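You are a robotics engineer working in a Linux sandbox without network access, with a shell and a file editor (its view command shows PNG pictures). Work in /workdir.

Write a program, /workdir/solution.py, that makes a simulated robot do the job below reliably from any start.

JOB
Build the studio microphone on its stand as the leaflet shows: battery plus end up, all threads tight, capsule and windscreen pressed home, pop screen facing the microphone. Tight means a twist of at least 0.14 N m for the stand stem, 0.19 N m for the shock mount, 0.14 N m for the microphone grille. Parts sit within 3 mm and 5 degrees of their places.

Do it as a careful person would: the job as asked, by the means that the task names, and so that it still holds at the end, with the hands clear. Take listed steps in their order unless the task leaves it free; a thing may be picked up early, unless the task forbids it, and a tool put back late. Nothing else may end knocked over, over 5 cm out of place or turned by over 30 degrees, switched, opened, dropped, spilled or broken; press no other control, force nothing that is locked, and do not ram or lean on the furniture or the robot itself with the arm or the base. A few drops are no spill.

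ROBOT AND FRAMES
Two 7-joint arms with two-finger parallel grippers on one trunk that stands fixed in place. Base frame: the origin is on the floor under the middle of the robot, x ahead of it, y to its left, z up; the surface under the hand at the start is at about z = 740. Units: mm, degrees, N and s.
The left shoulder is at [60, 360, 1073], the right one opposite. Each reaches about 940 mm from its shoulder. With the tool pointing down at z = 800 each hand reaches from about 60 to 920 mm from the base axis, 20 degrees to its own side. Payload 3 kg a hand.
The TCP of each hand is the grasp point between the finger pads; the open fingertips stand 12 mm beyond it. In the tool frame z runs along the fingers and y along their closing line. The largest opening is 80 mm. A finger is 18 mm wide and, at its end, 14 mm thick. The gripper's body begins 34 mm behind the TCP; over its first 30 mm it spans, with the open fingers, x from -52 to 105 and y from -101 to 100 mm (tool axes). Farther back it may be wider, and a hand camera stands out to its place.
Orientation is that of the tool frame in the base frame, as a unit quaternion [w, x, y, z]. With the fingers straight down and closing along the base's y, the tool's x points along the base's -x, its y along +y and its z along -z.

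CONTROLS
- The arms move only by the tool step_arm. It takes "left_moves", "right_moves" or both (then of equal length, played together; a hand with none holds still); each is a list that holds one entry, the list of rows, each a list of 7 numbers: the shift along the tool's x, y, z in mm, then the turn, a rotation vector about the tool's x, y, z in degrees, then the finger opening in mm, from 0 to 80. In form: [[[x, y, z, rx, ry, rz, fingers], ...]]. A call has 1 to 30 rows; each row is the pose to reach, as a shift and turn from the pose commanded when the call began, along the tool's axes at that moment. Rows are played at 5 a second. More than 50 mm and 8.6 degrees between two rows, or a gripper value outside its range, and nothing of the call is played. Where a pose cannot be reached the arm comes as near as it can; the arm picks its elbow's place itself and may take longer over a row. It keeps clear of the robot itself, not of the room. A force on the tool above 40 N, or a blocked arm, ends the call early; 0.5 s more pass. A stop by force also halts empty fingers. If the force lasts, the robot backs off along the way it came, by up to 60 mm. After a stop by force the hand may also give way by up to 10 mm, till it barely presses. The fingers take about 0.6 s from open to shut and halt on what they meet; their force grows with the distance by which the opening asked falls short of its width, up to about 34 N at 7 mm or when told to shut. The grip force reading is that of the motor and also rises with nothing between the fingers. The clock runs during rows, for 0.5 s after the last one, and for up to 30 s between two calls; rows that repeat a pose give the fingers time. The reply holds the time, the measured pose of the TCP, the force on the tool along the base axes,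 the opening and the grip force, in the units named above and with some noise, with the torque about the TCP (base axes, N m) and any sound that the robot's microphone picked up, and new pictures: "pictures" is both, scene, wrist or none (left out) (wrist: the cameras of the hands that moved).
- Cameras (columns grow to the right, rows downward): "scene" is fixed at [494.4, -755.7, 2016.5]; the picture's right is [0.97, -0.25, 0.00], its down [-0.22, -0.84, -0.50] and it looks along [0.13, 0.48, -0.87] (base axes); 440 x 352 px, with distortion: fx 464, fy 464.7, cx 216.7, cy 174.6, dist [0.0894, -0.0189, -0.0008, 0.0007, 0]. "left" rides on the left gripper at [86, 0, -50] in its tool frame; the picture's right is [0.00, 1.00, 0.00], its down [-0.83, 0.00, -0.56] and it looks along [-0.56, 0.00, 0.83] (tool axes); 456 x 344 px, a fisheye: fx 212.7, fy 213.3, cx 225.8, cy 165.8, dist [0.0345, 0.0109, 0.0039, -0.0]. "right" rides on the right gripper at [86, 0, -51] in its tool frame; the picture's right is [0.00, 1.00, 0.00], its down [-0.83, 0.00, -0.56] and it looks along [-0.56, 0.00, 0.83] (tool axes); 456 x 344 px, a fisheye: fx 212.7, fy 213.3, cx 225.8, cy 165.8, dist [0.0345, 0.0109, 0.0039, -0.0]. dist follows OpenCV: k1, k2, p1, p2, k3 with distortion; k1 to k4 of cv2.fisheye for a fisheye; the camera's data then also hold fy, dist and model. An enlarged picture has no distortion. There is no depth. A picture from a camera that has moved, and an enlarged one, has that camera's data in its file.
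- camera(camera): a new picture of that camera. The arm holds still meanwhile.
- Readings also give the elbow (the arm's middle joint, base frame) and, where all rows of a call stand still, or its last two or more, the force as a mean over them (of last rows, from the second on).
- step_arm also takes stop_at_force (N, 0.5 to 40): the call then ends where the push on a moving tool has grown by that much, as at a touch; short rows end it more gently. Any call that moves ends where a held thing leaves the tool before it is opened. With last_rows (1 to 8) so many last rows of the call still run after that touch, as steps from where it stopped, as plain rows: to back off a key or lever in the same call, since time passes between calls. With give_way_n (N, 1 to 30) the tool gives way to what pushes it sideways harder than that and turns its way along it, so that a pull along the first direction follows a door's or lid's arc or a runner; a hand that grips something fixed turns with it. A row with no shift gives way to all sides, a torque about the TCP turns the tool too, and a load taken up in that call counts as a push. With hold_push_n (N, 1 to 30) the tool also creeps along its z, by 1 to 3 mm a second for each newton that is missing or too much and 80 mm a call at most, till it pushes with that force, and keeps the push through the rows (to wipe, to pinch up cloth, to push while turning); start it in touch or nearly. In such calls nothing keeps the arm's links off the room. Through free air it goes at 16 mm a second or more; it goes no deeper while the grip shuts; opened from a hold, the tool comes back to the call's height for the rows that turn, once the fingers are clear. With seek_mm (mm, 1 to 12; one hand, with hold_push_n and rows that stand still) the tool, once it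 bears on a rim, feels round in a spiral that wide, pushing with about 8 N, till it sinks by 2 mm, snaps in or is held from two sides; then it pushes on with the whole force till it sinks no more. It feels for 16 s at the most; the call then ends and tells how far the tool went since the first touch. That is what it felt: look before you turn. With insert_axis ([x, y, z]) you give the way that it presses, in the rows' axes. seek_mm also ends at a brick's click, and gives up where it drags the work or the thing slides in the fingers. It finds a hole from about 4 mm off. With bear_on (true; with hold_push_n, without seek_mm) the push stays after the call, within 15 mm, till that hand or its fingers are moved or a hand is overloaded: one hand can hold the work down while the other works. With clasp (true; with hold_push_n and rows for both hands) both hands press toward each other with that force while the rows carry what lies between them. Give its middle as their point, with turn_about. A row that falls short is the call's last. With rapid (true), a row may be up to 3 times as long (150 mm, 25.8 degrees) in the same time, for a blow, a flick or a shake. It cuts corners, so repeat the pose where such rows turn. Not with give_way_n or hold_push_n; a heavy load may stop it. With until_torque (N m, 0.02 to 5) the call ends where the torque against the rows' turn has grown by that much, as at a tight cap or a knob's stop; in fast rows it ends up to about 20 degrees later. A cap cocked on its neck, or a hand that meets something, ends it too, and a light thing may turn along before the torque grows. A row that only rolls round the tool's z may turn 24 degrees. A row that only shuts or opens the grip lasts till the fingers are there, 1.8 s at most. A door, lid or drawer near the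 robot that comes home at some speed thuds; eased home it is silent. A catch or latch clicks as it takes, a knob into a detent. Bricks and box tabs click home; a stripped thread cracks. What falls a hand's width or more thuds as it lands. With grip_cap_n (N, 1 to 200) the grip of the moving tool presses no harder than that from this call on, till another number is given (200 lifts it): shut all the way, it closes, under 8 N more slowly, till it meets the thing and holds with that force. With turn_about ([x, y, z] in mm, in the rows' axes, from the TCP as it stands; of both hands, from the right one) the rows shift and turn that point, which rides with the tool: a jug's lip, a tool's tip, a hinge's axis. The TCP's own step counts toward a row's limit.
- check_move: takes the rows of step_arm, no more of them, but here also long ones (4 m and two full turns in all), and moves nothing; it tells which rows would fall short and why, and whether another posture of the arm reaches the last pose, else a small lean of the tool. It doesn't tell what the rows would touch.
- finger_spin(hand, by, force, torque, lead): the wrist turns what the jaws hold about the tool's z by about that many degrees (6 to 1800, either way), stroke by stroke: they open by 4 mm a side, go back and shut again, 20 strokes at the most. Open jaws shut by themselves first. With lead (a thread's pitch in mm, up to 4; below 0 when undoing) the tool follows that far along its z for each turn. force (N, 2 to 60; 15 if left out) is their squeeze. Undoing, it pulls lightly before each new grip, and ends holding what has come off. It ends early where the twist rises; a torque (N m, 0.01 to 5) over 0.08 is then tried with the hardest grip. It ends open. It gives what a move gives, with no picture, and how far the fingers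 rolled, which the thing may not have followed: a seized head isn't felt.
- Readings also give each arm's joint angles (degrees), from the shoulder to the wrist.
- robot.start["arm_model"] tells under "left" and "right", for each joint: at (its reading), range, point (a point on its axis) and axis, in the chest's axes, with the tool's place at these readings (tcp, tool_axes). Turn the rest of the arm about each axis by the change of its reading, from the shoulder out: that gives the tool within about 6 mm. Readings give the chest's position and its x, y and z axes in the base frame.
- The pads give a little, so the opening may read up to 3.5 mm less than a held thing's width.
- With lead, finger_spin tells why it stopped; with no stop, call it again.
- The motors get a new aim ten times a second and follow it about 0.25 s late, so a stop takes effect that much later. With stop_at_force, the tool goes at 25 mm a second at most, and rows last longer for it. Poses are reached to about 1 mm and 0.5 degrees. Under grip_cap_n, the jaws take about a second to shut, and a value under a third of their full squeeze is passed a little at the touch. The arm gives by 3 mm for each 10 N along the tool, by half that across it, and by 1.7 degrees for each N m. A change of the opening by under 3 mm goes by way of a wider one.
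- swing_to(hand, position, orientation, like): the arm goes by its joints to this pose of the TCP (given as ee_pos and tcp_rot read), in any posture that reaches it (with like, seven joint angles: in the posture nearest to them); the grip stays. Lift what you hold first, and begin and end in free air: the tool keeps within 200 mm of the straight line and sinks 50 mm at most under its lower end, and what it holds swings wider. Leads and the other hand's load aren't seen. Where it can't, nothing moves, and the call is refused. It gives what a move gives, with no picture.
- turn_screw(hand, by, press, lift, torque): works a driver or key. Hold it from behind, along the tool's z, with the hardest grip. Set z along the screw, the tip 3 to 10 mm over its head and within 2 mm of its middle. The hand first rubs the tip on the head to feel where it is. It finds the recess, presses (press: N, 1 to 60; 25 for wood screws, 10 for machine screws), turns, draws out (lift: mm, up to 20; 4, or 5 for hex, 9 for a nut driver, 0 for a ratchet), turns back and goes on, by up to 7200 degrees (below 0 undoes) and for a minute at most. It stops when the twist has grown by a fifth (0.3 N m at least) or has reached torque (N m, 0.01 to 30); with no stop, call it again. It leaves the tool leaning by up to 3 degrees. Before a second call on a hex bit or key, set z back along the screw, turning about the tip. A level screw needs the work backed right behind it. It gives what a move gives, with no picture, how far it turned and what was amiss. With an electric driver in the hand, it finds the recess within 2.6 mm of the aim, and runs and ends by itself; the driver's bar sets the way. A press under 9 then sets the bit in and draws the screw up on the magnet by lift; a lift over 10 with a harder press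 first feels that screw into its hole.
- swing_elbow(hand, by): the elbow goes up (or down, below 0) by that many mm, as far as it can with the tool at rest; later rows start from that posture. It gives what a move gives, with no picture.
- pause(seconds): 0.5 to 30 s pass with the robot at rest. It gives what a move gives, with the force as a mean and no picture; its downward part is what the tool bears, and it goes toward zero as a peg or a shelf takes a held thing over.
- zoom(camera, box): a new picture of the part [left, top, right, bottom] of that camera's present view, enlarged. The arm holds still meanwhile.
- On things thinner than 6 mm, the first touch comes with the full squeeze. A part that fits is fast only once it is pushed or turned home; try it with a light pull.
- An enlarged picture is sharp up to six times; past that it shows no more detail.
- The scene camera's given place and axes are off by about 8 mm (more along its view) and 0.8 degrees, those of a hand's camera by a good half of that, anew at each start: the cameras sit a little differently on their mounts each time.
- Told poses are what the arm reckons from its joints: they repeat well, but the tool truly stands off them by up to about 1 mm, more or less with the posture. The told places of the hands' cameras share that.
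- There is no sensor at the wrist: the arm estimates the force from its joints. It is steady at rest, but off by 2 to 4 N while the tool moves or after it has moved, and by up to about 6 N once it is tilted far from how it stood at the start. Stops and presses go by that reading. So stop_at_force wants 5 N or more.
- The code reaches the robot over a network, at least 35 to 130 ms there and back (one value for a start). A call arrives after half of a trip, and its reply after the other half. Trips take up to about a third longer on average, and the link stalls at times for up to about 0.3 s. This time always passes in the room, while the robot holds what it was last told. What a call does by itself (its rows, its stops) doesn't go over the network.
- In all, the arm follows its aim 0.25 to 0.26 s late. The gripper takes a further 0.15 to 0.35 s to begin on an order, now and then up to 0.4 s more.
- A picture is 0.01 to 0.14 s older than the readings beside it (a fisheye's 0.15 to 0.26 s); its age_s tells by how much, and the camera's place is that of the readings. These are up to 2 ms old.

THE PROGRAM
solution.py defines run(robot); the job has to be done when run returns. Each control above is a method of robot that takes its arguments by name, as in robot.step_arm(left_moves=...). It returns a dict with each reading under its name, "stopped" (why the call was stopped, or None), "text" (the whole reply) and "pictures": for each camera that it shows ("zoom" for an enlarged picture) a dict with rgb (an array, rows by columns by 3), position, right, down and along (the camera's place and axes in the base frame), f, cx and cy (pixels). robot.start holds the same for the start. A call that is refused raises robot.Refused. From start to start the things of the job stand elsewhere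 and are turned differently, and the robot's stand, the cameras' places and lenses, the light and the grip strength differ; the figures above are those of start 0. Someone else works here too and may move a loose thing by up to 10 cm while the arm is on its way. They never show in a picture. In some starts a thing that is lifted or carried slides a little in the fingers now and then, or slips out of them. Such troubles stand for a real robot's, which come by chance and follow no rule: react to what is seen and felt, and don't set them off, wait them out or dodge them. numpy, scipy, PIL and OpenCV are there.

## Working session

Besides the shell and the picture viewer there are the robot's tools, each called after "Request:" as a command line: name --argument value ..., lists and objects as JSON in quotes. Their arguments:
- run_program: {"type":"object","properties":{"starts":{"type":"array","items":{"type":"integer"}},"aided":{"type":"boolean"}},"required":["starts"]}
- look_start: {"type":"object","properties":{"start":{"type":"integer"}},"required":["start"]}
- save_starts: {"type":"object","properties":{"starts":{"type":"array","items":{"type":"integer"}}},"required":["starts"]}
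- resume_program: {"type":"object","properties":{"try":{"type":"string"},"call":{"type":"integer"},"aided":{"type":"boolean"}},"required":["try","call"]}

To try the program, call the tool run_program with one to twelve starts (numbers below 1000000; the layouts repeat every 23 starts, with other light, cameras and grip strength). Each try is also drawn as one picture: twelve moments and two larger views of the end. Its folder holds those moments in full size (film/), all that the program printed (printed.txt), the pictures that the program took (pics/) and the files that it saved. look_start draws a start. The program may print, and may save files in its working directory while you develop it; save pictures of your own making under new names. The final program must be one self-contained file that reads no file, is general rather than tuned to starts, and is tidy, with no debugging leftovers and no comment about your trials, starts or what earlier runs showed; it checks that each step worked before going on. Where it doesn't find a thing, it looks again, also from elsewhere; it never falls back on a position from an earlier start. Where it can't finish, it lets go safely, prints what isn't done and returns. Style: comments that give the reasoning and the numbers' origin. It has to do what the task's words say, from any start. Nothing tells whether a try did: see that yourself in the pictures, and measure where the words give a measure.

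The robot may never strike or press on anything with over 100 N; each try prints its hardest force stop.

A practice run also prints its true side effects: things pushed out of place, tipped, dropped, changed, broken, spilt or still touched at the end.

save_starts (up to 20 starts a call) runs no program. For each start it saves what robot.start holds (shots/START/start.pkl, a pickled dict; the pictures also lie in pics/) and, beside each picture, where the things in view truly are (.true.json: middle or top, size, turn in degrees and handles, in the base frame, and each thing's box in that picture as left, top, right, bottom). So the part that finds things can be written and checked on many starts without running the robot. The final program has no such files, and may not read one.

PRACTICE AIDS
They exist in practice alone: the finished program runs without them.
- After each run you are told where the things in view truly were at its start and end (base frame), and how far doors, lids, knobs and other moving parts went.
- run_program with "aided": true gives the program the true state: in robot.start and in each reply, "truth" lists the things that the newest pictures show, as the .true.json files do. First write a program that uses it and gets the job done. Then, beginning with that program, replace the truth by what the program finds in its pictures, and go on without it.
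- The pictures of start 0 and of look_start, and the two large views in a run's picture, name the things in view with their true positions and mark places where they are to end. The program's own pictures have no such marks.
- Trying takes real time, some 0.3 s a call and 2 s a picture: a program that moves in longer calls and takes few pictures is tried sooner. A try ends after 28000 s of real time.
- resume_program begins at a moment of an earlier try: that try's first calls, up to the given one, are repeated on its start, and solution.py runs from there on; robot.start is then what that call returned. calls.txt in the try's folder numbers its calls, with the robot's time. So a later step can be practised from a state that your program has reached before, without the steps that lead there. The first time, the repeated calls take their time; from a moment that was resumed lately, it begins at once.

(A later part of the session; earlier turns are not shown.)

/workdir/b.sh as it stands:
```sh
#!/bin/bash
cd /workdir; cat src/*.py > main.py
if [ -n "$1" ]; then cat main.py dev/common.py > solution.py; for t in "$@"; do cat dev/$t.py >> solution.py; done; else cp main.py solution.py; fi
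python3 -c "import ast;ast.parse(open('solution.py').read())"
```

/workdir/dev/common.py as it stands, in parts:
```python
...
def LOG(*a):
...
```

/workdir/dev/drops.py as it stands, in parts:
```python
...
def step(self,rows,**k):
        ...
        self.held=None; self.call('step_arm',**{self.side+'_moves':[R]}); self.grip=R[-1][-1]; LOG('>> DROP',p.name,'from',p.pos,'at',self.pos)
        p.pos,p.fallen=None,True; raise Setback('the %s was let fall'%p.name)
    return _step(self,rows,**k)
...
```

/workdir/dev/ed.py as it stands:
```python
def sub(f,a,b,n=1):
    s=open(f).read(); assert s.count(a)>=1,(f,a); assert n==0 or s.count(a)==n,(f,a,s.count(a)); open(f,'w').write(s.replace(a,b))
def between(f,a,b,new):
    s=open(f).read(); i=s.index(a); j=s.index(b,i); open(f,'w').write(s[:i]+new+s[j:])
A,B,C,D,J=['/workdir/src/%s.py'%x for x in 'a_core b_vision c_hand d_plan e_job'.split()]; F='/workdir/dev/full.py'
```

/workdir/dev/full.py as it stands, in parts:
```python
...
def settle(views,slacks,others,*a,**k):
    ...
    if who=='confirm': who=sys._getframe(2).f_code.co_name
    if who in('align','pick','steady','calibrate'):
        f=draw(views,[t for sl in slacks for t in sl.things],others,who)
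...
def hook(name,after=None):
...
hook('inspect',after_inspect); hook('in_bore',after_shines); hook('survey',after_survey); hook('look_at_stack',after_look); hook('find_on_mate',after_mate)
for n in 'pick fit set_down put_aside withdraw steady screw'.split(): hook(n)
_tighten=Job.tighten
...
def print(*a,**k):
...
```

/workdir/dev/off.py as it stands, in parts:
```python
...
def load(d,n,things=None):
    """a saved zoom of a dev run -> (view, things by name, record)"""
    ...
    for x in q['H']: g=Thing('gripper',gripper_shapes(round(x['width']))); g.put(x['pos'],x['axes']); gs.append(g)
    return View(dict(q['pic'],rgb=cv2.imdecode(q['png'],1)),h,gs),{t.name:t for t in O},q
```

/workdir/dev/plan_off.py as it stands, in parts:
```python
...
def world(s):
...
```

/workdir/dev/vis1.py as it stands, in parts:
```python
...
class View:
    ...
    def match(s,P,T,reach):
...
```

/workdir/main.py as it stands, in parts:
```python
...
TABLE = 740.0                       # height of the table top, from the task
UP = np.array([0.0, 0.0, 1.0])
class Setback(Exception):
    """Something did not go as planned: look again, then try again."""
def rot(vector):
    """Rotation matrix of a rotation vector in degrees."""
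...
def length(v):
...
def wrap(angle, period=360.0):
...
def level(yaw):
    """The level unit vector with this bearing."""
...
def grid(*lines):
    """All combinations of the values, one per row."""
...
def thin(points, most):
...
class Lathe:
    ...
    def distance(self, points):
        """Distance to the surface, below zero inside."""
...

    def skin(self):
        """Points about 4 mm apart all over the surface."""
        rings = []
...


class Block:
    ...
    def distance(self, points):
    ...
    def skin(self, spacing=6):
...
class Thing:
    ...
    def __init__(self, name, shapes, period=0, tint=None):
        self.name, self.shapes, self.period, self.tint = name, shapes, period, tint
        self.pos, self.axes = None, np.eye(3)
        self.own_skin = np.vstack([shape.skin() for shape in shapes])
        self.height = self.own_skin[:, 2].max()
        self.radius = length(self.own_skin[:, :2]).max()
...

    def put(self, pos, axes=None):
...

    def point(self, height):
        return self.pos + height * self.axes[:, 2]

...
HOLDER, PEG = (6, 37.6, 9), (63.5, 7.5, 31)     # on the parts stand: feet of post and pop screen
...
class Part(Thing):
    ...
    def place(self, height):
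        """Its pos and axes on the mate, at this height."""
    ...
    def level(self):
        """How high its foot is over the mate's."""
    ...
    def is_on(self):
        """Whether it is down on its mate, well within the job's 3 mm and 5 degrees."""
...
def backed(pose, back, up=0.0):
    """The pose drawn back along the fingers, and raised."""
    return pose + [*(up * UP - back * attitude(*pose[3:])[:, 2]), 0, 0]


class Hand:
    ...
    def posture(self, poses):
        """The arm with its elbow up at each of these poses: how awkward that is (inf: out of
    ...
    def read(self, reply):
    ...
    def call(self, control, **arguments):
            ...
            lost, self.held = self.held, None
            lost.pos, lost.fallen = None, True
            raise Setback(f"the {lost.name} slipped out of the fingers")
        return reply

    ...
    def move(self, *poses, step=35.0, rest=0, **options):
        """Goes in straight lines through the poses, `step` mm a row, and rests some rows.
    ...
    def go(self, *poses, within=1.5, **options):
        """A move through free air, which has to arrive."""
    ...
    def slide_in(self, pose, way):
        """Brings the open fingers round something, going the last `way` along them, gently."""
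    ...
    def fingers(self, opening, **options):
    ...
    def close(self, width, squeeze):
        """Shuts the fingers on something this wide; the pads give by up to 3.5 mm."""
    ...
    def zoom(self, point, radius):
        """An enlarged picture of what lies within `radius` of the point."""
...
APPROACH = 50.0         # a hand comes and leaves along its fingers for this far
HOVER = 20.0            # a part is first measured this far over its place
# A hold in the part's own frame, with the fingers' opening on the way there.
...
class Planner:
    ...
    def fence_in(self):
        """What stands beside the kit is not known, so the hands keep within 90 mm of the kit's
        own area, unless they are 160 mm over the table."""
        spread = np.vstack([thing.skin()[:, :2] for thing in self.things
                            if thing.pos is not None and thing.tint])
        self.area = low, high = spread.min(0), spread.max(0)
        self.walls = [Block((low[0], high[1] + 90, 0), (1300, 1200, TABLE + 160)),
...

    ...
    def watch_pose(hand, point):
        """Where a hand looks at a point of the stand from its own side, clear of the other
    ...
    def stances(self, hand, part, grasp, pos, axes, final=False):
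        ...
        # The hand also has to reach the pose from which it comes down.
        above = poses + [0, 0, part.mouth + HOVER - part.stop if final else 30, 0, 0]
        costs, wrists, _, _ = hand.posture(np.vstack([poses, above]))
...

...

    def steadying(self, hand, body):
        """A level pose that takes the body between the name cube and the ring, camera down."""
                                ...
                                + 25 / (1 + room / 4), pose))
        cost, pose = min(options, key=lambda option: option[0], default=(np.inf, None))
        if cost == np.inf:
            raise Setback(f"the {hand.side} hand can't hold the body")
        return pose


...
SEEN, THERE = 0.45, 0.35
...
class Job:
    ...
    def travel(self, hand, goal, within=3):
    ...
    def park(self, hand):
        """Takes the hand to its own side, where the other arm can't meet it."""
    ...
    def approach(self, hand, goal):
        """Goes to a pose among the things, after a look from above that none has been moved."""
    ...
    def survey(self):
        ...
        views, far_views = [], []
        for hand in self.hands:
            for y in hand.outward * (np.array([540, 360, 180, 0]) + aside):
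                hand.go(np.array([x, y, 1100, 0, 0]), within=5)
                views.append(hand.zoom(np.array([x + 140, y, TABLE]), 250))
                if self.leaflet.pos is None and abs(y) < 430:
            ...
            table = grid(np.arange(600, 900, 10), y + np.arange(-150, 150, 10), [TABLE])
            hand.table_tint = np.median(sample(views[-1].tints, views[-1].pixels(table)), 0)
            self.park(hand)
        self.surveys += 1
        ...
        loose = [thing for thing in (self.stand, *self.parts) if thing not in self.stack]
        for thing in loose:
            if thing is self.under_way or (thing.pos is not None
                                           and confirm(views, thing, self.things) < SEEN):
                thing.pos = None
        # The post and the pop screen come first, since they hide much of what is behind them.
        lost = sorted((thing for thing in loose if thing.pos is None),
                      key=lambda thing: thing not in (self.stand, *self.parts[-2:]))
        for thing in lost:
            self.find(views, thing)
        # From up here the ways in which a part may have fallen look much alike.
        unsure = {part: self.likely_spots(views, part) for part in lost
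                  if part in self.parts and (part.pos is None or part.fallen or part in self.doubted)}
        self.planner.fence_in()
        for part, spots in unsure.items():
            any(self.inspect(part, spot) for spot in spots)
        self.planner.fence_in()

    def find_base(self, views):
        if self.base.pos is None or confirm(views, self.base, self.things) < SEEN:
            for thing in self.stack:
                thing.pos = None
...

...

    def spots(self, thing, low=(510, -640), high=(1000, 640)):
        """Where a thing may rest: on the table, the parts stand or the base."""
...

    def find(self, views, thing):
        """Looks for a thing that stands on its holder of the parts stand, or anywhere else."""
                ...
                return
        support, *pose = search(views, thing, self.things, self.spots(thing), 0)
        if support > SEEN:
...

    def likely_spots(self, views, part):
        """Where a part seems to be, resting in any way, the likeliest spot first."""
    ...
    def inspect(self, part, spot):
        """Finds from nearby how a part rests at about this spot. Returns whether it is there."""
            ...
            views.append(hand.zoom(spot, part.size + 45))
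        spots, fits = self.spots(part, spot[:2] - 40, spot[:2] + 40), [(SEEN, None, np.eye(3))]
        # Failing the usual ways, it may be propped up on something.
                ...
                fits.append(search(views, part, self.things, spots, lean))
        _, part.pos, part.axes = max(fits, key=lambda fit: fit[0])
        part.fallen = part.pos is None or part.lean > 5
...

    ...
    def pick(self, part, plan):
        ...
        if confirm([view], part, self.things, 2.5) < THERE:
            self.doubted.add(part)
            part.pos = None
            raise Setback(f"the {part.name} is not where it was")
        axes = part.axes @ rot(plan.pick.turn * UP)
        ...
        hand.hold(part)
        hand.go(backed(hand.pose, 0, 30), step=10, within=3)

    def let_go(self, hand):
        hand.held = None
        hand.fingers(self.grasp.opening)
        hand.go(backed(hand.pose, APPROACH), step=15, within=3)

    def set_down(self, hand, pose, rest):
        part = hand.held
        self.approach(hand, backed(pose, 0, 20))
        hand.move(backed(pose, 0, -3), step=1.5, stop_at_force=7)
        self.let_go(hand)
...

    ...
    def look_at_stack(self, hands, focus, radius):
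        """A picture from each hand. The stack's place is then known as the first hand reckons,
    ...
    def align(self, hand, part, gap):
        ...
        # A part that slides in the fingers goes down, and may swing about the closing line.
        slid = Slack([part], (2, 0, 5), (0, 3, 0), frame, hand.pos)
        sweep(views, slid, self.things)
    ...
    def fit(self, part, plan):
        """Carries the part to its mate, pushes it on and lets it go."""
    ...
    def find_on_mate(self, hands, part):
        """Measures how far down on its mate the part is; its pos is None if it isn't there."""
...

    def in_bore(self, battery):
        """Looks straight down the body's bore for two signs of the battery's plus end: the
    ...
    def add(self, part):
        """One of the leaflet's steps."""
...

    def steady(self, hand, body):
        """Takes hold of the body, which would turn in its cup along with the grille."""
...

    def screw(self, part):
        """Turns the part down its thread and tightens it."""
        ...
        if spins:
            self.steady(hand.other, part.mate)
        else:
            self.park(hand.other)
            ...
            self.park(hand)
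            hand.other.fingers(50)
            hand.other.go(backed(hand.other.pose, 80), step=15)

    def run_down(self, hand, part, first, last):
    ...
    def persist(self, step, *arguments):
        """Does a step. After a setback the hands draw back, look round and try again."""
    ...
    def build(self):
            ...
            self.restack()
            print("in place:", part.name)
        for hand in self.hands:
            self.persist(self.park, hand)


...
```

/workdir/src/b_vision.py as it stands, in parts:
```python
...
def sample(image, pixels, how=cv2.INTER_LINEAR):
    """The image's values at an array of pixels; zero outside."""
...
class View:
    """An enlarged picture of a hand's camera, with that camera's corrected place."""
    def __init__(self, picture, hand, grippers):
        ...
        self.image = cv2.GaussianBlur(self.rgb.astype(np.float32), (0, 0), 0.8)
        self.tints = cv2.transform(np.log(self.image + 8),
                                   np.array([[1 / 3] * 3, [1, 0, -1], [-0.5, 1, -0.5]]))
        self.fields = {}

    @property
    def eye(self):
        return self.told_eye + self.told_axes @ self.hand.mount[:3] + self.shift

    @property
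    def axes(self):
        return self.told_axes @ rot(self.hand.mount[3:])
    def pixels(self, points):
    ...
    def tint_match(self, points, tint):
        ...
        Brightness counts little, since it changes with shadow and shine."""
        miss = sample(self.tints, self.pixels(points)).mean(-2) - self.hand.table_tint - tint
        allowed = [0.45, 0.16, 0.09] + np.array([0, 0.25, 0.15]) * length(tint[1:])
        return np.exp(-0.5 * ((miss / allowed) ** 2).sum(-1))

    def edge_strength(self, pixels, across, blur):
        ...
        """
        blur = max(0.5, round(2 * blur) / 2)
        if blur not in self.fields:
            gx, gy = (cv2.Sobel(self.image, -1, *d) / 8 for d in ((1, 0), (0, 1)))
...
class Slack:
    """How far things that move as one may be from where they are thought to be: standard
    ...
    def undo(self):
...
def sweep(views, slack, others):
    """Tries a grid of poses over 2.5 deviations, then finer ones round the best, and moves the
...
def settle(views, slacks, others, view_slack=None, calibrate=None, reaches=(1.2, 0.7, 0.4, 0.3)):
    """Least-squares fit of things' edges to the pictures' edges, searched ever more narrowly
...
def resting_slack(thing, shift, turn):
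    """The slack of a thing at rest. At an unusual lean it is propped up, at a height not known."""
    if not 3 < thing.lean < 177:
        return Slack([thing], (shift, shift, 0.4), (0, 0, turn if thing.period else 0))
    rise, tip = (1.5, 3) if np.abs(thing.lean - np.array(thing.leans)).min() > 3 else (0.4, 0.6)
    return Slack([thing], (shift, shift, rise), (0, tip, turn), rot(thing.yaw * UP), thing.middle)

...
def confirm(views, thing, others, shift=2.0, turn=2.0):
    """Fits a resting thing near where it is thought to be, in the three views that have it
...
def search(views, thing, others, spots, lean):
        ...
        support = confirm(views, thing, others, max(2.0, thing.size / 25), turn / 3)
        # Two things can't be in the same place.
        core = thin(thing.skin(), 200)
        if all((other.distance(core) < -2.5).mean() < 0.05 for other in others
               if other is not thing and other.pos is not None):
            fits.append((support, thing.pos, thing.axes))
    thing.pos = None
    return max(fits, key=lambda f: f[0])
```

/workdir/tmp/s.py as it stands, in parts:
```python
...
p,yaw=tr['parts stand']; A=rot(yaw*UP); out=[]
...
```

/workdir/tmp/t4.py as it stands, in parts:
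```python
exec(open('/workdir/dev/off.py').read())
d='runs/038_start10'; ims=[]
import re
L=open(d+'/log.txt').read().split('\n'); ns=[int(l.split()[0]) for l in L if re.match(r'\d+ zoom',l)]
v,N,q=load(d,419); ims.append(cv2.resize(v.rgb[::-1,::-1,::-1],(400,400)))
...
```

View /workdir/tmp/m.jpg

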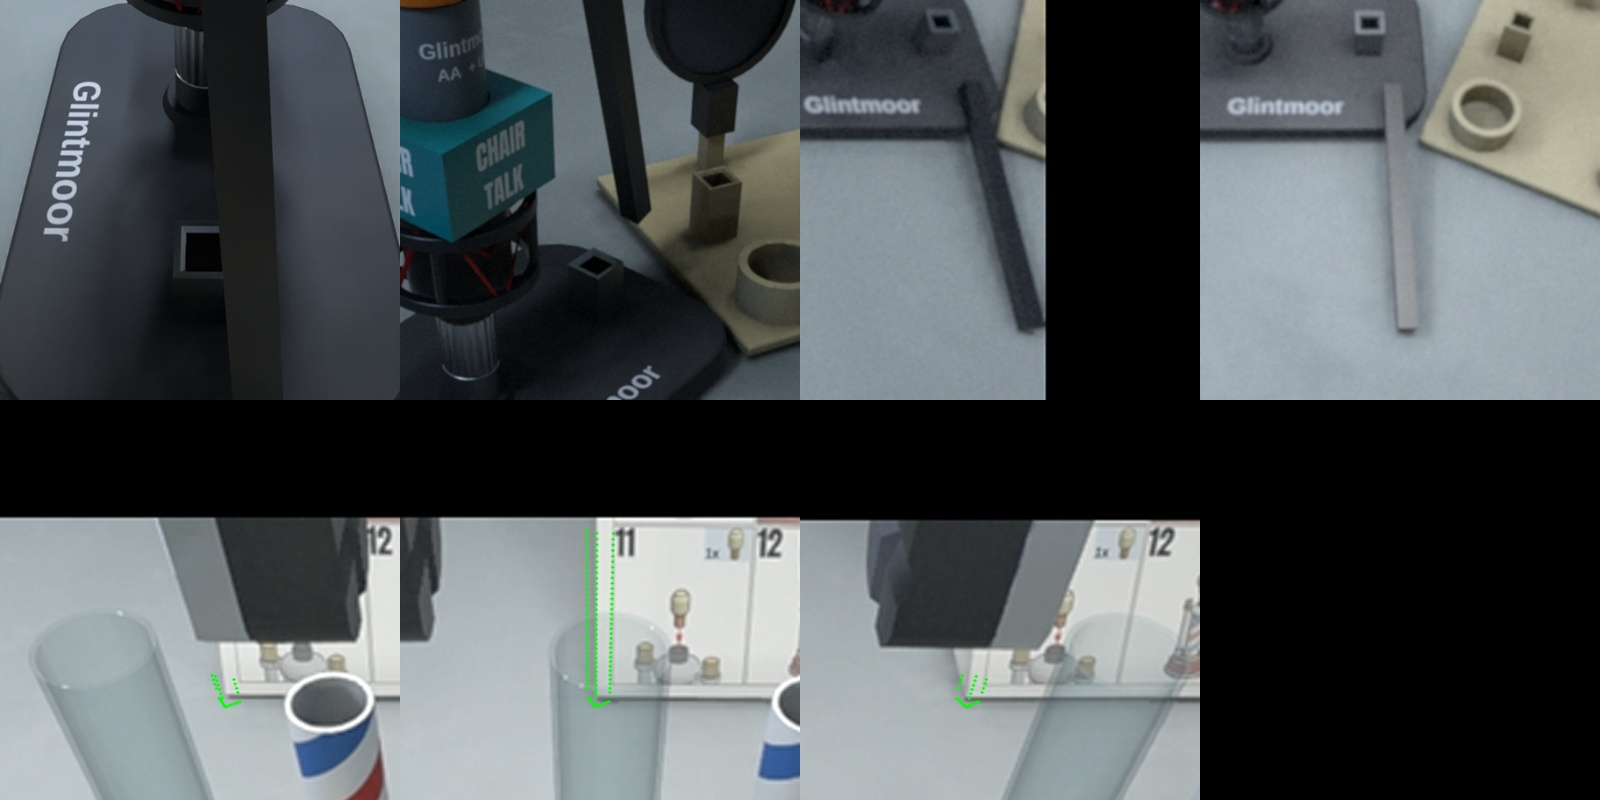

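```bash
cd /workdir && cat > tmp/e.py <<'E'
exec(open('/workdir/dev/ed.py').read())
sub(B,'''        self.tints = cv2.transform(np.log(self.image + 8),
                                   np.array([[1 / 3] * 3, [1, 0, -1], [-0.5, 1, -0.5]]))
        self.fields = {}
''','''        # Three channels of tint, and a fourth that is 1. All are 0 on the hand's own fingers.
        self.tints = cv2.transform(np.log(self.image + 8), np.array(
            [[1 / 3, 1 / 3, 1 / 3, 0], [1, 0, -1, 0], [-0.5, 1, -0.5, 0], [0, 0, 0, 1]]))
        for finger in grippers[0].shapes[6:]:
            corners = self.pixels(finger.skin(40) @ grippers[0].axes.T + grippers[0].pos)
            cv2.fillConvexPoly(self.tints, cv2.convexHull(corners.astype(np.int32)), (0, 0, 0, 0))
        self.fields = {}
''')
sub(B,'''        miss = sample(self.tints, self.pixels(points)).mean(-2) - self.hand.table_tint - tint
        allowed = [0.45, 0.16, 0.09] + np.array([0, 0.25, 0.15]) * length(tint[1:])
        return np.exp(-0.5 * ((miss / allowed) ** 2).sum(-1))
''','''        means = sample(self.tints, self.pixels(points)).mean(-2)
        miss = means[..., :3] / (means[..., 3:] + 1e-6) - self.hand.table_tint - tint
        allowed = [0.45, 0.16, 0.09] + np.array([0, 0.25, 0.15]) * length(tint[1:])
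        return np.exp(-0.5 * ((miss / allowed) ** 2).sum(-1)) * (means[..., 3] > 0.4)
''')
sub(J,'''            hand.table_tint = np.median(sample(views[-1].tints, views[-1].pixels(table)), 0)
''','''            hand.table_tint = np.median(sample(views[-1].tints, views[-1].pixels(table)), 0)[:3]
''')
sub(B,'''        blur = max(0.5, round(2 * blur) / 2)
''','''        blur = 1.3 ** max(-2, round(np.log(blur + 1e-3) / np.log(1.3)))
''')
sub('/workdir/dev/off.py',"    return View(dict(q['pic']","    if q['side']=='right': gs.reverse()\n    return View(dict(q['pic']")
E
python3 tmp/e.py; ./b.sh full; cat > tmp/t5.py <<'E'
exec(open('/workdir/dev/off.py').read())
import re,collections
R=collections.defaultdict(list)
def slide(v,part,O):
    base=Slack([part],(.5,.5,.5)); sweep([v],base,O); s0,=settle([v],[base],O); base.undo()
    sl=Slack([part],(.5,.5,8)); part.pos[2]-=16; sl=Slack([part],(.5,.5,8)); sweep([v],sl,O); s1,=settle([v],[sl],O)
    return 16-sl.change[2],s0,s1
for d in sorted(glob.glob('runs/03[68]_*'))[::2]:
    L=open(d+'/log.txt').read().split('\n'); seen=set()
    for i,l in enumerate(L):
        if l.startswith('   # align'):
            n=int([x for x in L[:i] if re.match(r'\d+ zoom',x)][-2].split()[0]); v,N,q=load(d,n); h=q['H'][q['side']=='right']
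            if not h['held'] or h['held'] in seen: continue
            seen.add(h['held']); p=N[h['held']]; was=p.pos.copy(); out=[]
            for up in (0,15,27):
                p.put(was+up*UP); out.append('%3.0f %.2f %.2f |'%slide(v,p,list(N.values())))
            R[p.name].append(' '.join(out)+' tilt %.0f'%h['pose'][4])
for k,r in R.items(): print(k); print('\n'.join('   '+x for x in r))
E
python3 tmp/t5.py
```

```text
stem
    -0 0.84 0.84 |  15 0.55 0.84 |  27 0.21 0.83 | tilt 1
    -0 0.88 0.88 |  15 0.38 0.88 |  27 0.32 0.88 | tilt -0
    -0 0.80 0.80 |  15 0.47 0.80 |  27 0.07 0.80 | tilt 0
    -0 0.86 0.87 |  15 0.44 0.87 |  27 0.40 0.87 | tilt 0
     0 0.68 0.67 |  15 0.49 0.68 |  27 0.34 0.69 | tilt 0
    -0 0.87 0.87 |  15 0.42 0.87 |  27 0.08 0.87 | tilt -0
    -0 0.78 0.77 |  15 0.57 0.78 |  27 0.21 0.78 | tilt 10
    -0 0.77 0.77 |  15 0.33 0.78 |  27 0.25 0.76 | tilt -0
    -1 0.84 0.84 |  14 0.51 0.84 |  26 0.43 0.83 | tilt -0
shock mount
    -1 0.78 0.78 |  14 0.31 0.78 |  26 0.78 0.78 | tilt -0
    -0 0.80 0.80 |  15 0.25 0.80 |  27 0.71 0.80 | tilt 0
    -0 0.77 0.77 |  15 0.25 0.78 |  27 0.69 0.78 | tilt 0
     0 0.71 0.71 |  15 0.33 0.71 |  27 0.70 0.71 | tilt -0
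     0 0.82 0.81 |  15 0.31 0.81 |  27 0.67 0.81 | tilt -0
     0 0.79 0.79 |  15 0.34 0.80 |  27 0.63 0.79 | tilt 10
     0 0.78 0.78 |  15 0.25 0.78 |  27 0.61 0.78 | tilt -0
     0 0.79 0.78 |  15 0.30 0.79 |  27 0.58 0.78 | tilt -0
body
    -2 0.78 0.74 |  13 0.61 0.73 |  25 0.69 0.74 | tilt 34
    21 0.55 0.59 |  11 0.62 0.72 |  23 0.66 0.72 | tilt 0
    -1 0.81 0.81 |  14 0.75 0.82 |  26 0.75 0.82 | tilt 0
     4 0.47 0.56 |  19 0.46 0.55 |  31 0.43 0.54 | tilt 10
    19 1.00 0.81 |  14 0.79 0.98 |  26 0.75 0.99 | tilt 18
    -1 0.97 0.99 |  14 0.80 0.99 |  26 0.75 0.99 | tilt 0
    -0 0.94 0.95 |  15 0.81 0.95 |  27 0.80 0.96 | tilt 0
    -1 0.60 0.99 |  14 0.43 0.99 |  26 0.46 0.99 | tilt 26
name cube
    -0 0.95 0.95 |  15 0.35 0.95 |  27 0.36 0.95 | tilt -0
     0 0.92 0.92 |  15 0.28 0.92 |  27 0.22 0.92 | tilt 0
     9 0.28 1.00 |  24 0.26 1.00 |  36 0.18 1.00 | tilt 0
     0 0.88 0.88 |  15 0.32 0.88 |  27 0.31 0.88 | tilt -0
     0 0.97 0.97 |  15 0.32 0.97 |  27 0.29 0.97 | tilt 0
     0 0.95 0.95 |  15 0.31 0.95 |  27 0.28 0.95 | tilt 10
     0 0.95 0.95 |  15 0.28 0.95 |  27 0.33 0.95 | tilt -0
     0 0.95 0.95 |  15 0.47 0.95 |  27 0.24 0.95 | tilt 0
battery
    -0 0.80 0.80 |  15 0.62 0.80 |  25 0.44 0.80 | tilt 0
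    -1 0.71 0.71 |  14 0.68 0.71 |  25 0.51 0.57 | tilt 34
    -1 0.78 0.79 |  14 0.68 0.79 |  25 0.49 0.82 | tilt 18
     0 0.60 0.61 |  15 0.68 0.62 |  25 0.49 0.65 | tilt 10
     1 0.82 0.83 |  16 0.67 0.84 |  26 0.49 0.72 | tilt 10
    -0 0.84 0.84 |  15 0.66 0.84 |  26 0.44 0.76 | tilt 0
     0 0.81 0.83 |  15 0.62 0.82 |  26 0.44 0.74 | tilt 0
    -0 0.86 0.86 |  15 0.62 0.87 |  27 0.42 0.85 | tilt 34
ring
     0 0.81 0.81 |  15 0.21 0.81 |  27 0.02 0.81 | tilt -0
    -0 0.79 0.78 |  15 0.18 0.79 |  27 0.13 0.79 | tilt -0
    -0 0.81 0.81 |  15 0.24 0.81 |  27 0.03 0.81 | tilt -0
    -0 0.76 0.76 |  15 0.17 0.76 |  27 0.16 0.76 | tilt 0
     0 0.81 0.81 |  15 0.23 0.81 |  27 0.26 0.81 | tilt 0
    -0 0.79 0.80 |  15 0.23 0.80 |  27 0.16 0.80 | tilt 0
    -0 0.78 0.78 |  15 0.22 0.78 |  27 0.20 0.78 | tilt 0
    -0 0.82 0.82 |  15 0.25 0.82 |  27 0.21 0.82 | tilt 0
capsule
    -1 0.72 0.72 |  14 0.49 0.72 |  26 0.33 0.72 | tilt 0
    -1 0.68 0.64 |  14 0.34 0.64 |  26 0.52 0.61 | tilt 26
    -0 0.70 0.70 |  15 0.61 0.70 |  27 0.09 0.70 | tilt 0
    -0 0.78 0.78 |  15 0.47 0.78 |  27 0.29 0.78 | tilt 0
    -0 0.67 0.67 |  15 0.35 0.67 |  27 0.32 0.66 | tilt 18
     0 0.80 0.80 |  15 0.42 0.80 |  27 0.27 0.80 | tilt 0
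    -0 0.69 0.69 |  15 0.42 0.67 |  27 0.38 0.71 | tilt 0
grille
     0 0.90 0.90 |  15 0.64 0.89 |  27 0.71 0.89 | tilt -0
     0 0.93 0.93 |  15 0.72 0.93 |  27 0.73 0.93 | tilt 0
     0 0.89 0.90 |  15 0.68 0.90 |  27 0.67 0.89 | tilt -0
     0 0.80 0.81 |  15 0.70 0.81 |  27 0.81 0.81 | tilt 10
     0 0.89 0.90 |  15 0.74 0.89 |  27 0.66 0.89 | tilt 1
     1 0.91 0.89 |  16 0.59 0.90 |  28 0.71 0.91 | tilt 0
     0 0.93 0.93 |  15 0.69 0.93 |  27 0.75 0.93 | tilt -0
windscreen
    -1 0.67 0.67 |  14 0.37 0.67 |  26 0.28 0.67 | tilt 34
    -2 0.73 0.84 |  13 0.40 0.84 |  24 0.34 0.74 | tilt -0
    -2 0.69 0.79 |  13 0.45 0.78 |  25 0.34 0.78 | tilt 0
    -1 0.83 0.82 |  14 0.43 0.83 |  26 0.35 0.82 | tilt 10
    -1 0.87 0.89 |  14 0.41 0.88 |  26 0.39 0.88 | tilt 0
    -2 0.72 0.81 |  13 0.43 0.79 |  25 0.36 0.77 | tilt 0
    -2 0.73 0.88 |  13 0.40 0.87 |  25 0.30 0.87 | tilt -0
post
    16 0.14 0.18 |  16 0.00 0.23 |  28 0.00 0.14 | tilt 18
    19 0.70 0.63 |  16 0.56 0.67 |  25 0.59 0.69 | tilt 18
    16 0.13 0.11 |  21 0.13 0.10 |  30 0.05 0.21 | tilt 18
    16 0.31 0.33 |  19 0.36 0.44 |  16 0.35 0.34 | tilt 18
    20 0.23 0.47 |  35 0.03 0.47 |  29 0.00 0.20 | tilt 26
    16 0.26 0.23 |  19 0.32 0.39 |  31 0.36 0.39 | tilt 18
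    15 0.42 0.45 |  19 0.44 0.55 |  30 0.46 0.54 | tilt 10
pop screen
    -1 0.59 0.62 |  10 0.54 0.63 |  22 0.43 0.63 | tilt 0
     0 0.58 0.58 |  15 0.41 0.56 |  27 0.26 0.55 | tilt 10
    -0 0.61 0.61 |  15 0.38 0.60 |  27 0.24 0.60 | tilt 10
     0 0.46 0.47 |  15 0.38 0.46 |  27 0.38 0.46 | tilt 18
     2 0.41 0.40 |  17 0.46 0.41 |  15 0.39 0.50 | tilt 0
     2 0.48 0.46 |  16 0.33 0.47 |  28 0.34 0.47 | tilt 0
```

```bash
cd /workdir && cat > tmp/e.py <<'E'
exec(open('/workdir/dev/ed.py').read())
# --- where a thing was last known
sub(A,'''        self.pos, self.axes = None, np.eye(3)
        self.own_skin''','''        self.pos, self.axes = None, np.eye(3)
        self.last_seen = None           # where its middle was before it got lost
        self.own_skin''')
sub(A,'''    def point(self, height):
''','''    def lose(self):
        if self.pos is not None:
            self.last_seen, self.pos = self.middle, None

    def point(self, height):
''')
sub(C,'''            lost.pos, lost.fallen = None, True
''','''            lost.lose()
            lost.fallen = True
''')
sub(J,'''            self.doubted.add(part)
            part.pos = None
''','''            self.doubted.add(part)
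            part.lose()
''')
between(J,'''        for thing in loose:
            if thing is self.under_way''','''    def find_base''','''        for thing in loose:
            if thing is self.under_way or (thing.pos is not None
                                           and confirm(views, thing, self.things) < SEEN):
                thing.lose()
        # The post and the pop screen come first, since they hide much of what is behind them.
        lost = sorted((thing for thing in loose if thing.pos is None),
                      key=lambda thing: thing not in (self.stand, *self.parts[-2:]))
        for thing in lost:
            self.find(views, thing)
        if self.planner.area is None:
            self.planner.fence_in()
        # From up here the ways in which a part may have fallen look much alike.
        unsure = {part: self.likely_spots(views, part) for part in lost
                  if part in self.parts and (part.pos is None or part.last_seen is not None)}
        for part, spots in unsure.items():
            if not any(self.inspect(part, spot) for spot in spots):
                part.last_seen = None
        self.planner.fence_in()

''')
between(J,'''    def spots(self''','''    def find(self''','''    def spots(self, thing, near=None, within=220):
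        """Where a thing may rest: on the table, the parts stand or the base. One that got lost
        is looked for near where it was, since it is moved by 100 mm at most and rolls little more."""
        spacing = max(4, thing.size / 12)
        spots = grid(np.arange(510, 1000, spacing), np.arange(-640, 640, spacing), [TABLE])
        near = thing.last_seen if near is None else near
        if near is not None:
            spots = spots[length((spots - near)[:, :2]) < within]
        for plate, top in ((self.stand, 9), (self.base, 16)):
            if plate is not thing and plate.pos is not None:
                spots[plate.distance(spots + 5 * UP) < 0, 2] += top
        return spots

''')
between(J,'''        spots, fits = self.spots(part, spot[:2] - 40''','''        _, part.pos, part.axes = max''','''        spots, fits = self.spots(part, spot, 50), [(SEEN, None, np.eye(3))]
        # Failing the usual ways, it may be propped up on something.
        for lean in dict.fromkeys((0, *part.leans, 75, 105, 60, 120, 15, 30, 45, 135, 150, 165)):
            usual = lean in part.leans and part.fallen
            if usual or max(fit[0] for fit in fits) < 0.7:
                fits.append(search(views, part, self.things, spots, lean))
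''')
sub(B,'''        # Two things can't be in the same place.
        core = thin(thing.skin(), 200)
        if all((other.distance(core) < -2.5).mean() < 0.05 for other in others
               if other is not thing and other.pos is not None):
            fits.append((support, thing.pos, thing.axes))
''','''        # Two things can't be in the same place, and one that is propped up touches another.
        gaps = np.min([np.full(len(thing.own_skin), 99)] + [
            other.distance(thing.skin()) for other in others
            if other is not thing and other.pos is not None], axis=0)
        if (gaps < -2.5).mean() < 0.05 and (gaps.min() < 5 or not thing.propped):
            fits.append((support, thing.pos, thing.axes))
''')
sub(B,'''    rise, tip = (1.5, 3) if np.abs(thing.lean - np.array(thing.leans)).min() > 3 else (0.4, 0.6)
''','''    rise, tip = (1.5, 3) if thing.propped else (0.4, 0.6)
''')
sub(B,'''At an unusual lean it is propped up, at a height not known."""''','''Where it is propped up, its height is less certain."""''')
sub(A,'''    def skin(self):
        return self.own_skin @''','''    @property
    def propped(self):
        return np.abs(self.lean - np.array(self.leans)).min() > 3

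    def skin(self):
        return self.own_skin @''')
sub(D,'''        spread = np.vstack([thing.skin()[:, :2] for thing in self.things
                            if thing.pos is not None and thing.tint])
''','''        spread = np.vstack([*(self.area or ()), *(thing.skin()[:, :2] for thing in self.things
                                                  if thing.pos is not None and thing.tint)])
''')
# --- the look after the lift
between(J,'''        hand.go(backed(hand.pose, 0, 30), step=10, within=3)''','''    def let_go''','''        hand.go(backed(pose, 0, LIFT), step=10, within=3)
        slide = self.slide(hand)
        if slide > 12:
            # It has fallen back, and only its very end is still between the pads.
            hand.troubles.append(pose)
            hand.move(pose, step=2, stop_at_force=7)
            self.let_go(hand)
            part.lose()
            raise Setback(f"the {part.name} has slid down in the fingers")
        if slide > 3:
            hand.go(backed(hand.pose, 0, slide), step=10, within=3)

    def slide(self, hand):
        """How far the held part has plainly slid down since the fingers shut on it."""
        part = hand.held
        views = [hand.zoom(hand.pos - 10 * UP, min(part.size, 40) + 25)]
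        supports = []
        for doubt in (0.5, LIFT / 2.2):
            hand.read(hand.reply)
            slack = Slack([part], (0.5, 0.5, doubt))
            sweep(views, slack, self.things)
            supports += [*settle(views, [slack], self.things)]
        hand.read(hand.reply)
        return -slack.change[2] if supports[1] > supports[0] + 0.08 else 0

''')
sub(D,'''HOVER = 20.0 ''','''LIFT = 30.0             # a part is first lifted straight up by this much
HOVER = 20.0 ''')
sub(D,"if final else 30, 0, 0]","if final else LIFT, 0, 0]")
sub(J,'''        self.approach(hand, backed(pose, 0, 20))
''','''        self.approach(hand, backed(pose, 0, LIFT))
''')
sub(J,"slid = Slack([part], (2, 0, 5), (0, 3, 0), frame, hand.pos)","slid = Slack([part], (2, 0, 7), (0, 3, 0), frame, hand.pos)")
# --- the name cube
between(D,'''    def steadying(''','''        cost, pose = min(options''','''    def from_the_side(self, hand, part, height, yaws, tilts):
        """A nearly level pose, camera down, that takes a part in the middle of the stand."""
        obstacles, opening, options = self.obstacles(part), round(part.grips[0].width) + 20, []
        for yaw, tilt, short in itertools.product(yaws, tilts, (3, 5, 7)):
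            pose = np.array([*(part.point(height) - short * level(yaw)), yaw, tilt])
            room = min(self.room(hand, backed(pose, back, up), opening, obstacles)
                       for back, up in ((0, 0), (40, 0), (80, 0), (80, 50)))
            if room > 0:
                options.append((hand.posture(pose[None])[0][0] + abs(abs(yaw) - 75) / 3 + 3 * short
                                + 25 / (1 + room / 4), pose))
''')
sub(D,'''        cost, pose = min(options, key=lambda option: option[0], default=(np.inf, None))
        if cost == np.inf:
            raise Setback(f"the {hand.side} hand can't hold the body")
''','''        cost, pose = min(options, key=lambda option: option[0], default=(np.inf, None))
        if cost == np.inf:
            raise Setback(f"the {hand.side} hand can't take the {part.name} from the side")
''')
between(J,'''    def steady(self''','''    def screw(''','''    def take_from_the_side(self, hand, part, height, yaws, tilts, squeeze):
        self.park(hand.other)
        hand.fingers(part.grips[0].width + 20)
        pose, was = self.planner.from_the_side(hand, part, height, yaws, tilts), part.pos
        self.travel(hand, backed(pose, 80))
        views = self.look_at_stack([hand], pose[:3] - 20 * UP, 60)
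        if settle(views, [Slack(self.stack, (1, 1, 0.3))], self.things)[0] < THERE:
            raise Setback("the stand is not where it was")
        hand.slide_in(pose + [*(part.pos - was), 0, 0], 60)
        hand.close(part.grips[0].width, squeeze)

    @staticmethod
    def leave_to_the_side(hand):
        hand.fingers(hand.width + 20)
        hand.go(backed(hand.pose, 80), step=15)

    def square_up(self, cube):
        """The cube sits loose, and the body rattles it round a little while it is worked on."""
        for hand in (*self.hands, *self.hands, None):
            self.watch(cube)
            if cube.pos is None:
                raise Setback("the name cube is not to be seen")
            skew = cube.skew
            if abs(skew) < 2 or hand is None:
                return
            yaws = wrap(cube.yaw, 90) - hand.outward * np.array([0, 90])
            self.take_from_the_side(hand, cube, 18, yaws, (75, 80, 85), 15)
            turned = cube.pos + rot(-skew * UP) @ (hand.pos - cube.pos)
            hand.move(np.array([*turned, hand.pose[3] - skew, hand.pose[4]]), rest=2)
            self.leave_to_the_side(hand)
            self.park(hand)

''')
sub(J,'''            self.steady(hand.other, part.mate)
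''','''            # The body would turn in its cup. It is held between the name cube and the ring.
            self.take_from_the_side(hand.other, part.mate, 79.5,
                                    hand.outward * np.arange(10, 150, 5), [90], part.mate.squeeze)
''')
sub(J,'''            hand.other.fingers(50)
            hand.other.go(backed(hand.other.pose, 80), step=15)
''','''            self.leave_to_the_side(hand.other)
''')
sub(J,'''            for hand in self.hands:
                self.travel(hand, self.planner.watch_pose(hand, part.place(part.mouth)[0]))
            self.find_on_mate(self.hands, part)
''','''            self.watch(part)
''')
sub(J,'''    def in_bore(self''','''    def watch(self, part):
        """Looks from both sides whether the part is on its mate."""
        for hand in sorted(self.hands, key=lambda hand: abs(hand.pos[1] - self.base.pos[1])):
            self.travel(hand, self.planner.watch_pose(hand, part.place(part.mouth)[0]))
        self.find_on_mate(self.hands, part)

    def in_bore(self''')
sub(J,'''            print("in place:", part.name)
''','''            print("in place:", part.name)
            if part.name == "windscreen":
                self.persist(self.square_up, self.parts[3])
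''')
sub(F,"for n in 'pick fit set_down put_aside withdraw steady screw'.split(): hook(n)","for n in 'pick fit set_down put_aside withdraw take_from_the_side screw square_up'.split(): hook(n)\nhook('slide',lambda j,r,h: LOG('   # slid %.1f'%r))")
sub(F,"if who in('align','pick','steady','calibrate'):","if who in('align','pick','take_from_the_side','calibrate','slide'):")
sub('/workdir/dev/drops.py',"p.pos,p.fallen=None,True;","p.lose(); p.fallen=True;")
E
python3 tmp/e.py; ./b.sh full; cat dev/plan_off.py dev/lie_off.py; grep -n "doubted" src/*.py
```

```text
exec(open('/workdir/dev/off.py').read())
TT=json.load(open('/workdir/tmp/truth.json')); LF=json.load(open('/workdir/tmp/leaf.json'))
class RB: start=pickle.load(open('/workdir/shots/7/start.pkl','rb'))
def world(s):
    L,R=Hand(RB,'left'),Hand(RB,'right'); L.other,R.other=R,L
    base,stand,leaf,parts=make_kit(); O=[base,stand,leaf,*parts]; N={t.name:t for t in O}
    for ss in (s,s+23):
        for k,t in TT.get(str(ss),{}).items():
            if k in TRUE: N[TRUE[k]].put([*t['centre'][:2],t['foot_top_z'][0]],rot(t['yaw']*UP))
    if stand.pos is None and parts[9].pos is not None: stand.put(parts[9].pos-parts[9].axes@HOLDER,parts[9].axes)
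    x,y,yaw=LF[str(s)]; leaf.put([x,y,740],rot(yaw*UP)@rot([0,30,0]))
    P=Planner((L,R),O,parts); P.fence_in()
    P.foreign=np.vstack([Lathe([(0,0),(r,0),(r,h),(0,h)],at=base.pos+[dx,dy,0]).skin() for dx,dy,r,h in((40,-500,25,150),(-60,-540,30,18),(45,-590,19,118))])
    return P,base,stand,parts
def ps(P,p):
    w=P.walls; P.walls=[]; f=min(P.room(p.hand,backed(st.pose,b),p.grasp.opening,P.foreign) for st in (p.pick,p.place) for b in (0,50)); P.walls=w
    return '%s %3.0f pick y%.0f t%.0f  place y%.0f t%.0f  tcp %s op %d lift %d'%(p.hand.side[0],p.cost,*p.pick.pose[3:],*p.place.pose[3:],p.grasp.tcp.round().astype(int)[::2],p.grasp.opening-p.grasp.width,p.place.lift)+(' FOREIGN %.0f'%f if f<25 else '')
if __name__=='__main__':
  for s in map(int,sys.argv[1:]):
    P,base,stand,parts=world(s); print('== layout',s,base.pos,[t.name for t in parts if t.pos is None]); t0=time.time()
    awkward=[p for p in parts if p.pos is not None and not P.direct(p)]; print('  awkward',[p.name for p in awkward],'%.0fs'%(time.time()-t0))
    for part in parts:
        t0=time.time()
        for a in list(awkward):
            d=P.detour(a,np.inf)
            if d: print('  EARLY',a.name,a.pos,'->',d[1][0].round(),'lean %.0f'%np.degrees(np.arccos(d[1][1][2,2])),ps(P,d[0]),'%.0fs'%(time.time()-t0)); a.put(*d[1]); awkward.remove(a)
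        if part in awkward: awkward.remove(part)
        if part.pos is not None:
            p=P.direct(part); d=p and P.detour(part,p.cost-70)
            if d: print('  RELAY',part.name,part.pos,'->',d[1][0].round(),ps(P,d[0]),'instead of',ps(P,p)); part.put(*d[1]); p=P.direct(part)
            if p: print('  %-11s'%part.name,ps(P,p),'D%.0f'%length((part.pos-p.hand.shoulder)[:2]),'%.0fs'%(time.time()-t0),flush=True)
            else: print('  FAIL',part.name,part.pos,'%.0fs'%(time.time()-t0),flush=True)
        part.put(*part.place(part.stop))
        if part.thread:
            h=min(P.hands,key=lambda h:length(part.pos-h.shoulder))
            try: print('     arc',h.side[0],np.round(P.stroke(h,part)),P.steadying(h.other,parts[2]).round() if part.name=='grille' else '')
            except Setback as e: print('  FAIL',e)
        part.put(*part.place(part.seat))
"""how often is there a plan for a fallen part"""
exec(open('/workdir/dev/plan_off.py').read().split("if __name__")[0])
rng=np.random.default_rng(int(sys.argv[1]))
for it in range(int(sys.argv[2])):
  s=int(rng.integers(23)); P,base,stand,parts=world(s)
  for part in parts:
    if part.pos is None: part.put(*part.place(part.seat)); continue
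    a,b=part.pos,part.place(0)[0]; lean=93 if part.name=='pop screen' else 90
    if part.name in('shock mount','windscreen','capsule','grille') and rng.random()<.5: lean=180
    if part.name=='shock mount' and rng.random()<.3: lean=43
    off,tip=part.rest(lean); obs=P.obstacles(part)
    for k in range(200):
        spot=a+(b-a)*rng.random()*.6+rng.normal(0,50,3); spot[2]=TABLE; yaw=rng.uniform(0,360); part.put(spot+rot(yaw*UP)@off,rot(yaw*UP)@tip)
        if spot[0]>510 and spot[0]<900 and part.distance(obs[::3]).min()>1 and all(t.distance(part.skin()[::5]).min()>1 for t in (base,stand)): break
    if part.name=='ring': part.put(*part.place(part.seat)); continue
    t0=time.time(); D=min(length((spot-h.shoulder)[:2]) for h in P.hands); h=min(P.hands,key=lambda h:length(spot-h.shoulder))
    msg='%s/%d s%d %-11s lean %d D%.0f rel %4.0f gap %3.0f'%(sys.argv[1],it,s,part.name,lean,D,wrap(yaw-bearing(spot-h.shoulder)),part.distance(obs[::3]).min())
    for k in range(4):
        p=P.direct(part); d=P.detour(part,p.cost-70 if p else np.inf)
        if d:
            part.put(*d[1]); msg+=' >%.0f(%s t%.0f/%.0f%s)'%(part.lean,d[0].hand.side[0],d[0].pick.pose[4],d[0].place.pose[4],' ends' if d[0].grasp.width==part.height else '')
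            if 100<part.lean<150: m=part.middle; m[2]=TABLE; off,tip=part.rest(90); Y=rot(part.yaw*UP); part.put(m+Y@off,Y@tip)
        elif p: msg+=' DIRECT %s%.0f t%.0f/%.0f'%(p.hand.side[0],p.cost,p.pick.pose[4],p.place.pose[4]); break
        else:
            o=P.in_the_way(part); msg+=' BLOCKER '+o.name if o else ' FAIL'; break
    print(msg,'%.0fs'%(time.time()-t0),flush=True)
    part.put(*part.place(part.seat))
src/e_job.py:20:        self.surveys, self.in_doubt, self.doubted = 0, True, set()
src/e_job.py:44:                if thing not in (*self.stack[1:], *self.doubted, hand.held) and thing.pos is not None:
src/e_job.py:54:                self.doubted.add(thing)
src/e_job.py:216:            self.doubted.add(part)
```

```bash
cd /workdir && cat > tmp/e.py <<'E'
exec(open('/workdir/dev/ed.py').read())
sub(J,'''            self.doubted.add(part)
            part.lose()
''','''            part.lose()
''')
sub(J,'''        hand.held = None
        hand.fingers(self.grasp.opening)''','''        hand.held.last_seen, hand.held = hand.held.middle, None
        hand.fingers(self.grasp.opening)''')
between(J,'''        for thing in lost:
            self.find(views, thing)
''','''    def find_base''','''        unsure = []
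        for thing in lost:
            if not self.on_holder(views, thing):
                self.find(views, thing)
                if thing in self.parts and (thing.pos is None or self.surveys > 1):
                    unsure.append(thing)
        if self.planner.area is None:
            self.planner.fence_in()
        # From up here the ways in which a part may have fallen look much alike.
        for part, spots in [(part, self.likely_spots(views, part)) for part in unsure]:
            any(self.inspect(part, spot) for spot in spots)
        for thing in lost:
            thing.last_seen = None
        self.planner.fence_in()

''')
between(J,'''    def find(self, views, thing):''','''        support, *pose = search(views, thing''','''    def on_holder(self, views, thing):
        """Whether the post or the pop screen is where the parts stand holds it."""
        holder = dict(zip(self.parts[-2:], (HOLDER, PEG))).get(thing)
        if holder is None or self.stand.pos is None:
            return False
        thing.put(self.stand.pos + self.stand.axes @ holder, self.stand.axes)
        return confirm(views, thing, self.things, 1.0, 1.0) > 0.4

    def find(self, views, thing):
        """Looks for a thing that stands upright."""
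''')
between(D,'''    def from_the_side(''','''        return pose
''','''    def from_the_side(self, hands, part, height, turns, tilts):
        """The hand and the nearly level pose, camera down, that take a part in the middle of the
        stand. `turns` are the angles from straight ahead, towards the hand's own side."""
        obstacles, opening, options = self.obstacles(part), round(part.grips[0].width) + 20, []
        for hand, turn, tilt, short in itertools.product(hands, turns, tilts, (3, 5, 7)):
            yaw = wrap(part.yaw, 90) - hand.outward * turn
            pose = np.array([*(part.point(height) - short * level(yaw)), yaw, tilt])
            room = min(self.room(hand, backed(pose, back, up), opening, obstacles)
                       for back, up in ((0, 0), (40, 0), (80, 0), (80, 50)))
            if room > 0:
                options.append((hand.posture(pose[None])[0][0] + abs(turn - 75) / 3 + 3 * short
                                + 25 / (1 + room / 4), hand, pose))
        cost, *best = min(options, key=lambda option: option[0], default=(np.inf,))
        if cost == np.inf:
            raise Setback(f"no hand can take the {part.name} from the side")
''')
sub(D,'''from the side")
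        return pose
''','''from the side")
        return best
''')
between(J,'''    def take_from_the_side(''','''        self.travel(hand, backed(pose, 80))''','''    def take_from_the_side(self, hand, pose, part, squeeze):
        was = part.pos
        self.park(hand.other)
        hand.fingers(part.grips[0].width + 20)
''')
between(J,'''    def square_up(''','''    def screw(''','''    def square_up(self, cube):
        """The cube sits loose, and rattles round by a few degrees while the body is worked on."""
        self.watch(cube)
        if cube.pos is None:
            raise Setback("the name cube is not to be seen")
        if abs(cube.skew) > 3:
            hand, pose = self.planner.from_the_side(self.hands, cube, 18, (0, 90), (75, 80, 85))
            self.take_from_the_side(hand, pose, cube, 15)
            turned = cube.pos + rot(-cube.skew * UP) @ (hand.pos - cube.pos)
            hand.move(np.array([*turned, hand.pose[3] - cube.skew, hand.pose[4]]), rest=2)
            self.leave_to_the_side(hand)
            self.watch(cube)
            if cube.pos is None or not cube.is_on():
                raise Setback("the name cube is not square")

''')
sub(J,'''            self.take_from_the_side(hand.other, part.mate, 79.5,
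                                    hand.outward * np.arange(10, 150, 5), [90], part.mate.squeeze)
''','''            hold = self.planner.from_the_side([hand.other], part.mate, 79.5, range(10, 150, 5), [90])
            self.take_from_the_side(*hold, part.mate, part.mate.squeeze)
''')
sub(J,'''            if part.name == "windscreen":
                self.persist(self.square_up, self.parts[3])
''','')
sub(J,'''        for hand in self.hands:
            self.persist(self.park, hand)
''','''        self.persist(self.square_up, self.parts[3])
        for hand in self.hands:
            self.persist(self.park, hand)
''')
sub('/workdir/dev/plan_off.py',"P.steadying(h.other,parts[2]).round()","P.from_the_side([h.other],parts[2],79.5,range(10,150,5),[90])[1].round()")
E
python3 tmp/e.py; ./b.sh full; cat > tmp/t6.py <<'E'
exec(open('/workdir/dev/plan_off.py').read().split("if __name__")[0])
for s in (0,3,5,11,15,22):
    P,base,stand,parts=world(s)
    for p in parts: p.put(*p.place(p.seat))
    for sk in (-5,5):
        c=parts[3]; c.put(c.pos,base.axes@rot(sk*UP))
        try: h,pose=P.from_the_side(P.hands,c,18,(0,90),(75,80,85)); print(s,base.pos,h.side,pose,h.posture(pose[None])[0],P.room(h,pose,70,P.obstacles(c)))
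        except Setback as e: print(s,e)
E
python3 tmp/t6.py
```

```text
0 [ 740. -125.  740.] left [740.26 -97.01 867.5  -95.    80.  ] [51.64] 7.682855543241416
0 [ 740. -125.  740.] left [739.74 -97.01 867.5  -85.    80.  ] [52.18] 7.682855543241416
3 [790.  75. 740.] left [790.26 102.99 867.5  -95.    80.  ] [51.71] 7.682855543241429
3 [790.  75. 740.] left [789.74 102.99 867.5  -85.    80.  ] [52.2] 7.6828555432414305
5 [740. -25. 740.] left [740.26   2.99 867.5  -95.    80.  ] [52.2] 7.682855543241416
5 [740. -25. 740.] left [739.74   2.99 867.5  -85.    80.  ] [52.65] 7.682855543241416
11 [790.  25. 740.] left [790.26  52.99 867.5  -95.    80.  ] [51.54] 7.682855543241416
11 [790.  25. 740.] left [789.74  52.99 867.5  -85.    80.  ] [52.07] 7.682855543241416
15 [740. 175. 740.] left [740.26 202.99 867.5  -95.    80.  ] [52.63] 7.682855543241429
15 [740. 175. 740.] left [739.74 202.99 867.5  -85.    80.  ] [52.95] 7.6828555432414305
22 [740. -25. 740.] left [740.26   2.99 867.5  -95.    80.  ] [52.2] 7.682855543241416
22 [740. -25. 740.] left [739.74   2.99 867.5  -85.    80.  ] [52.65] 7.682855543241416
```

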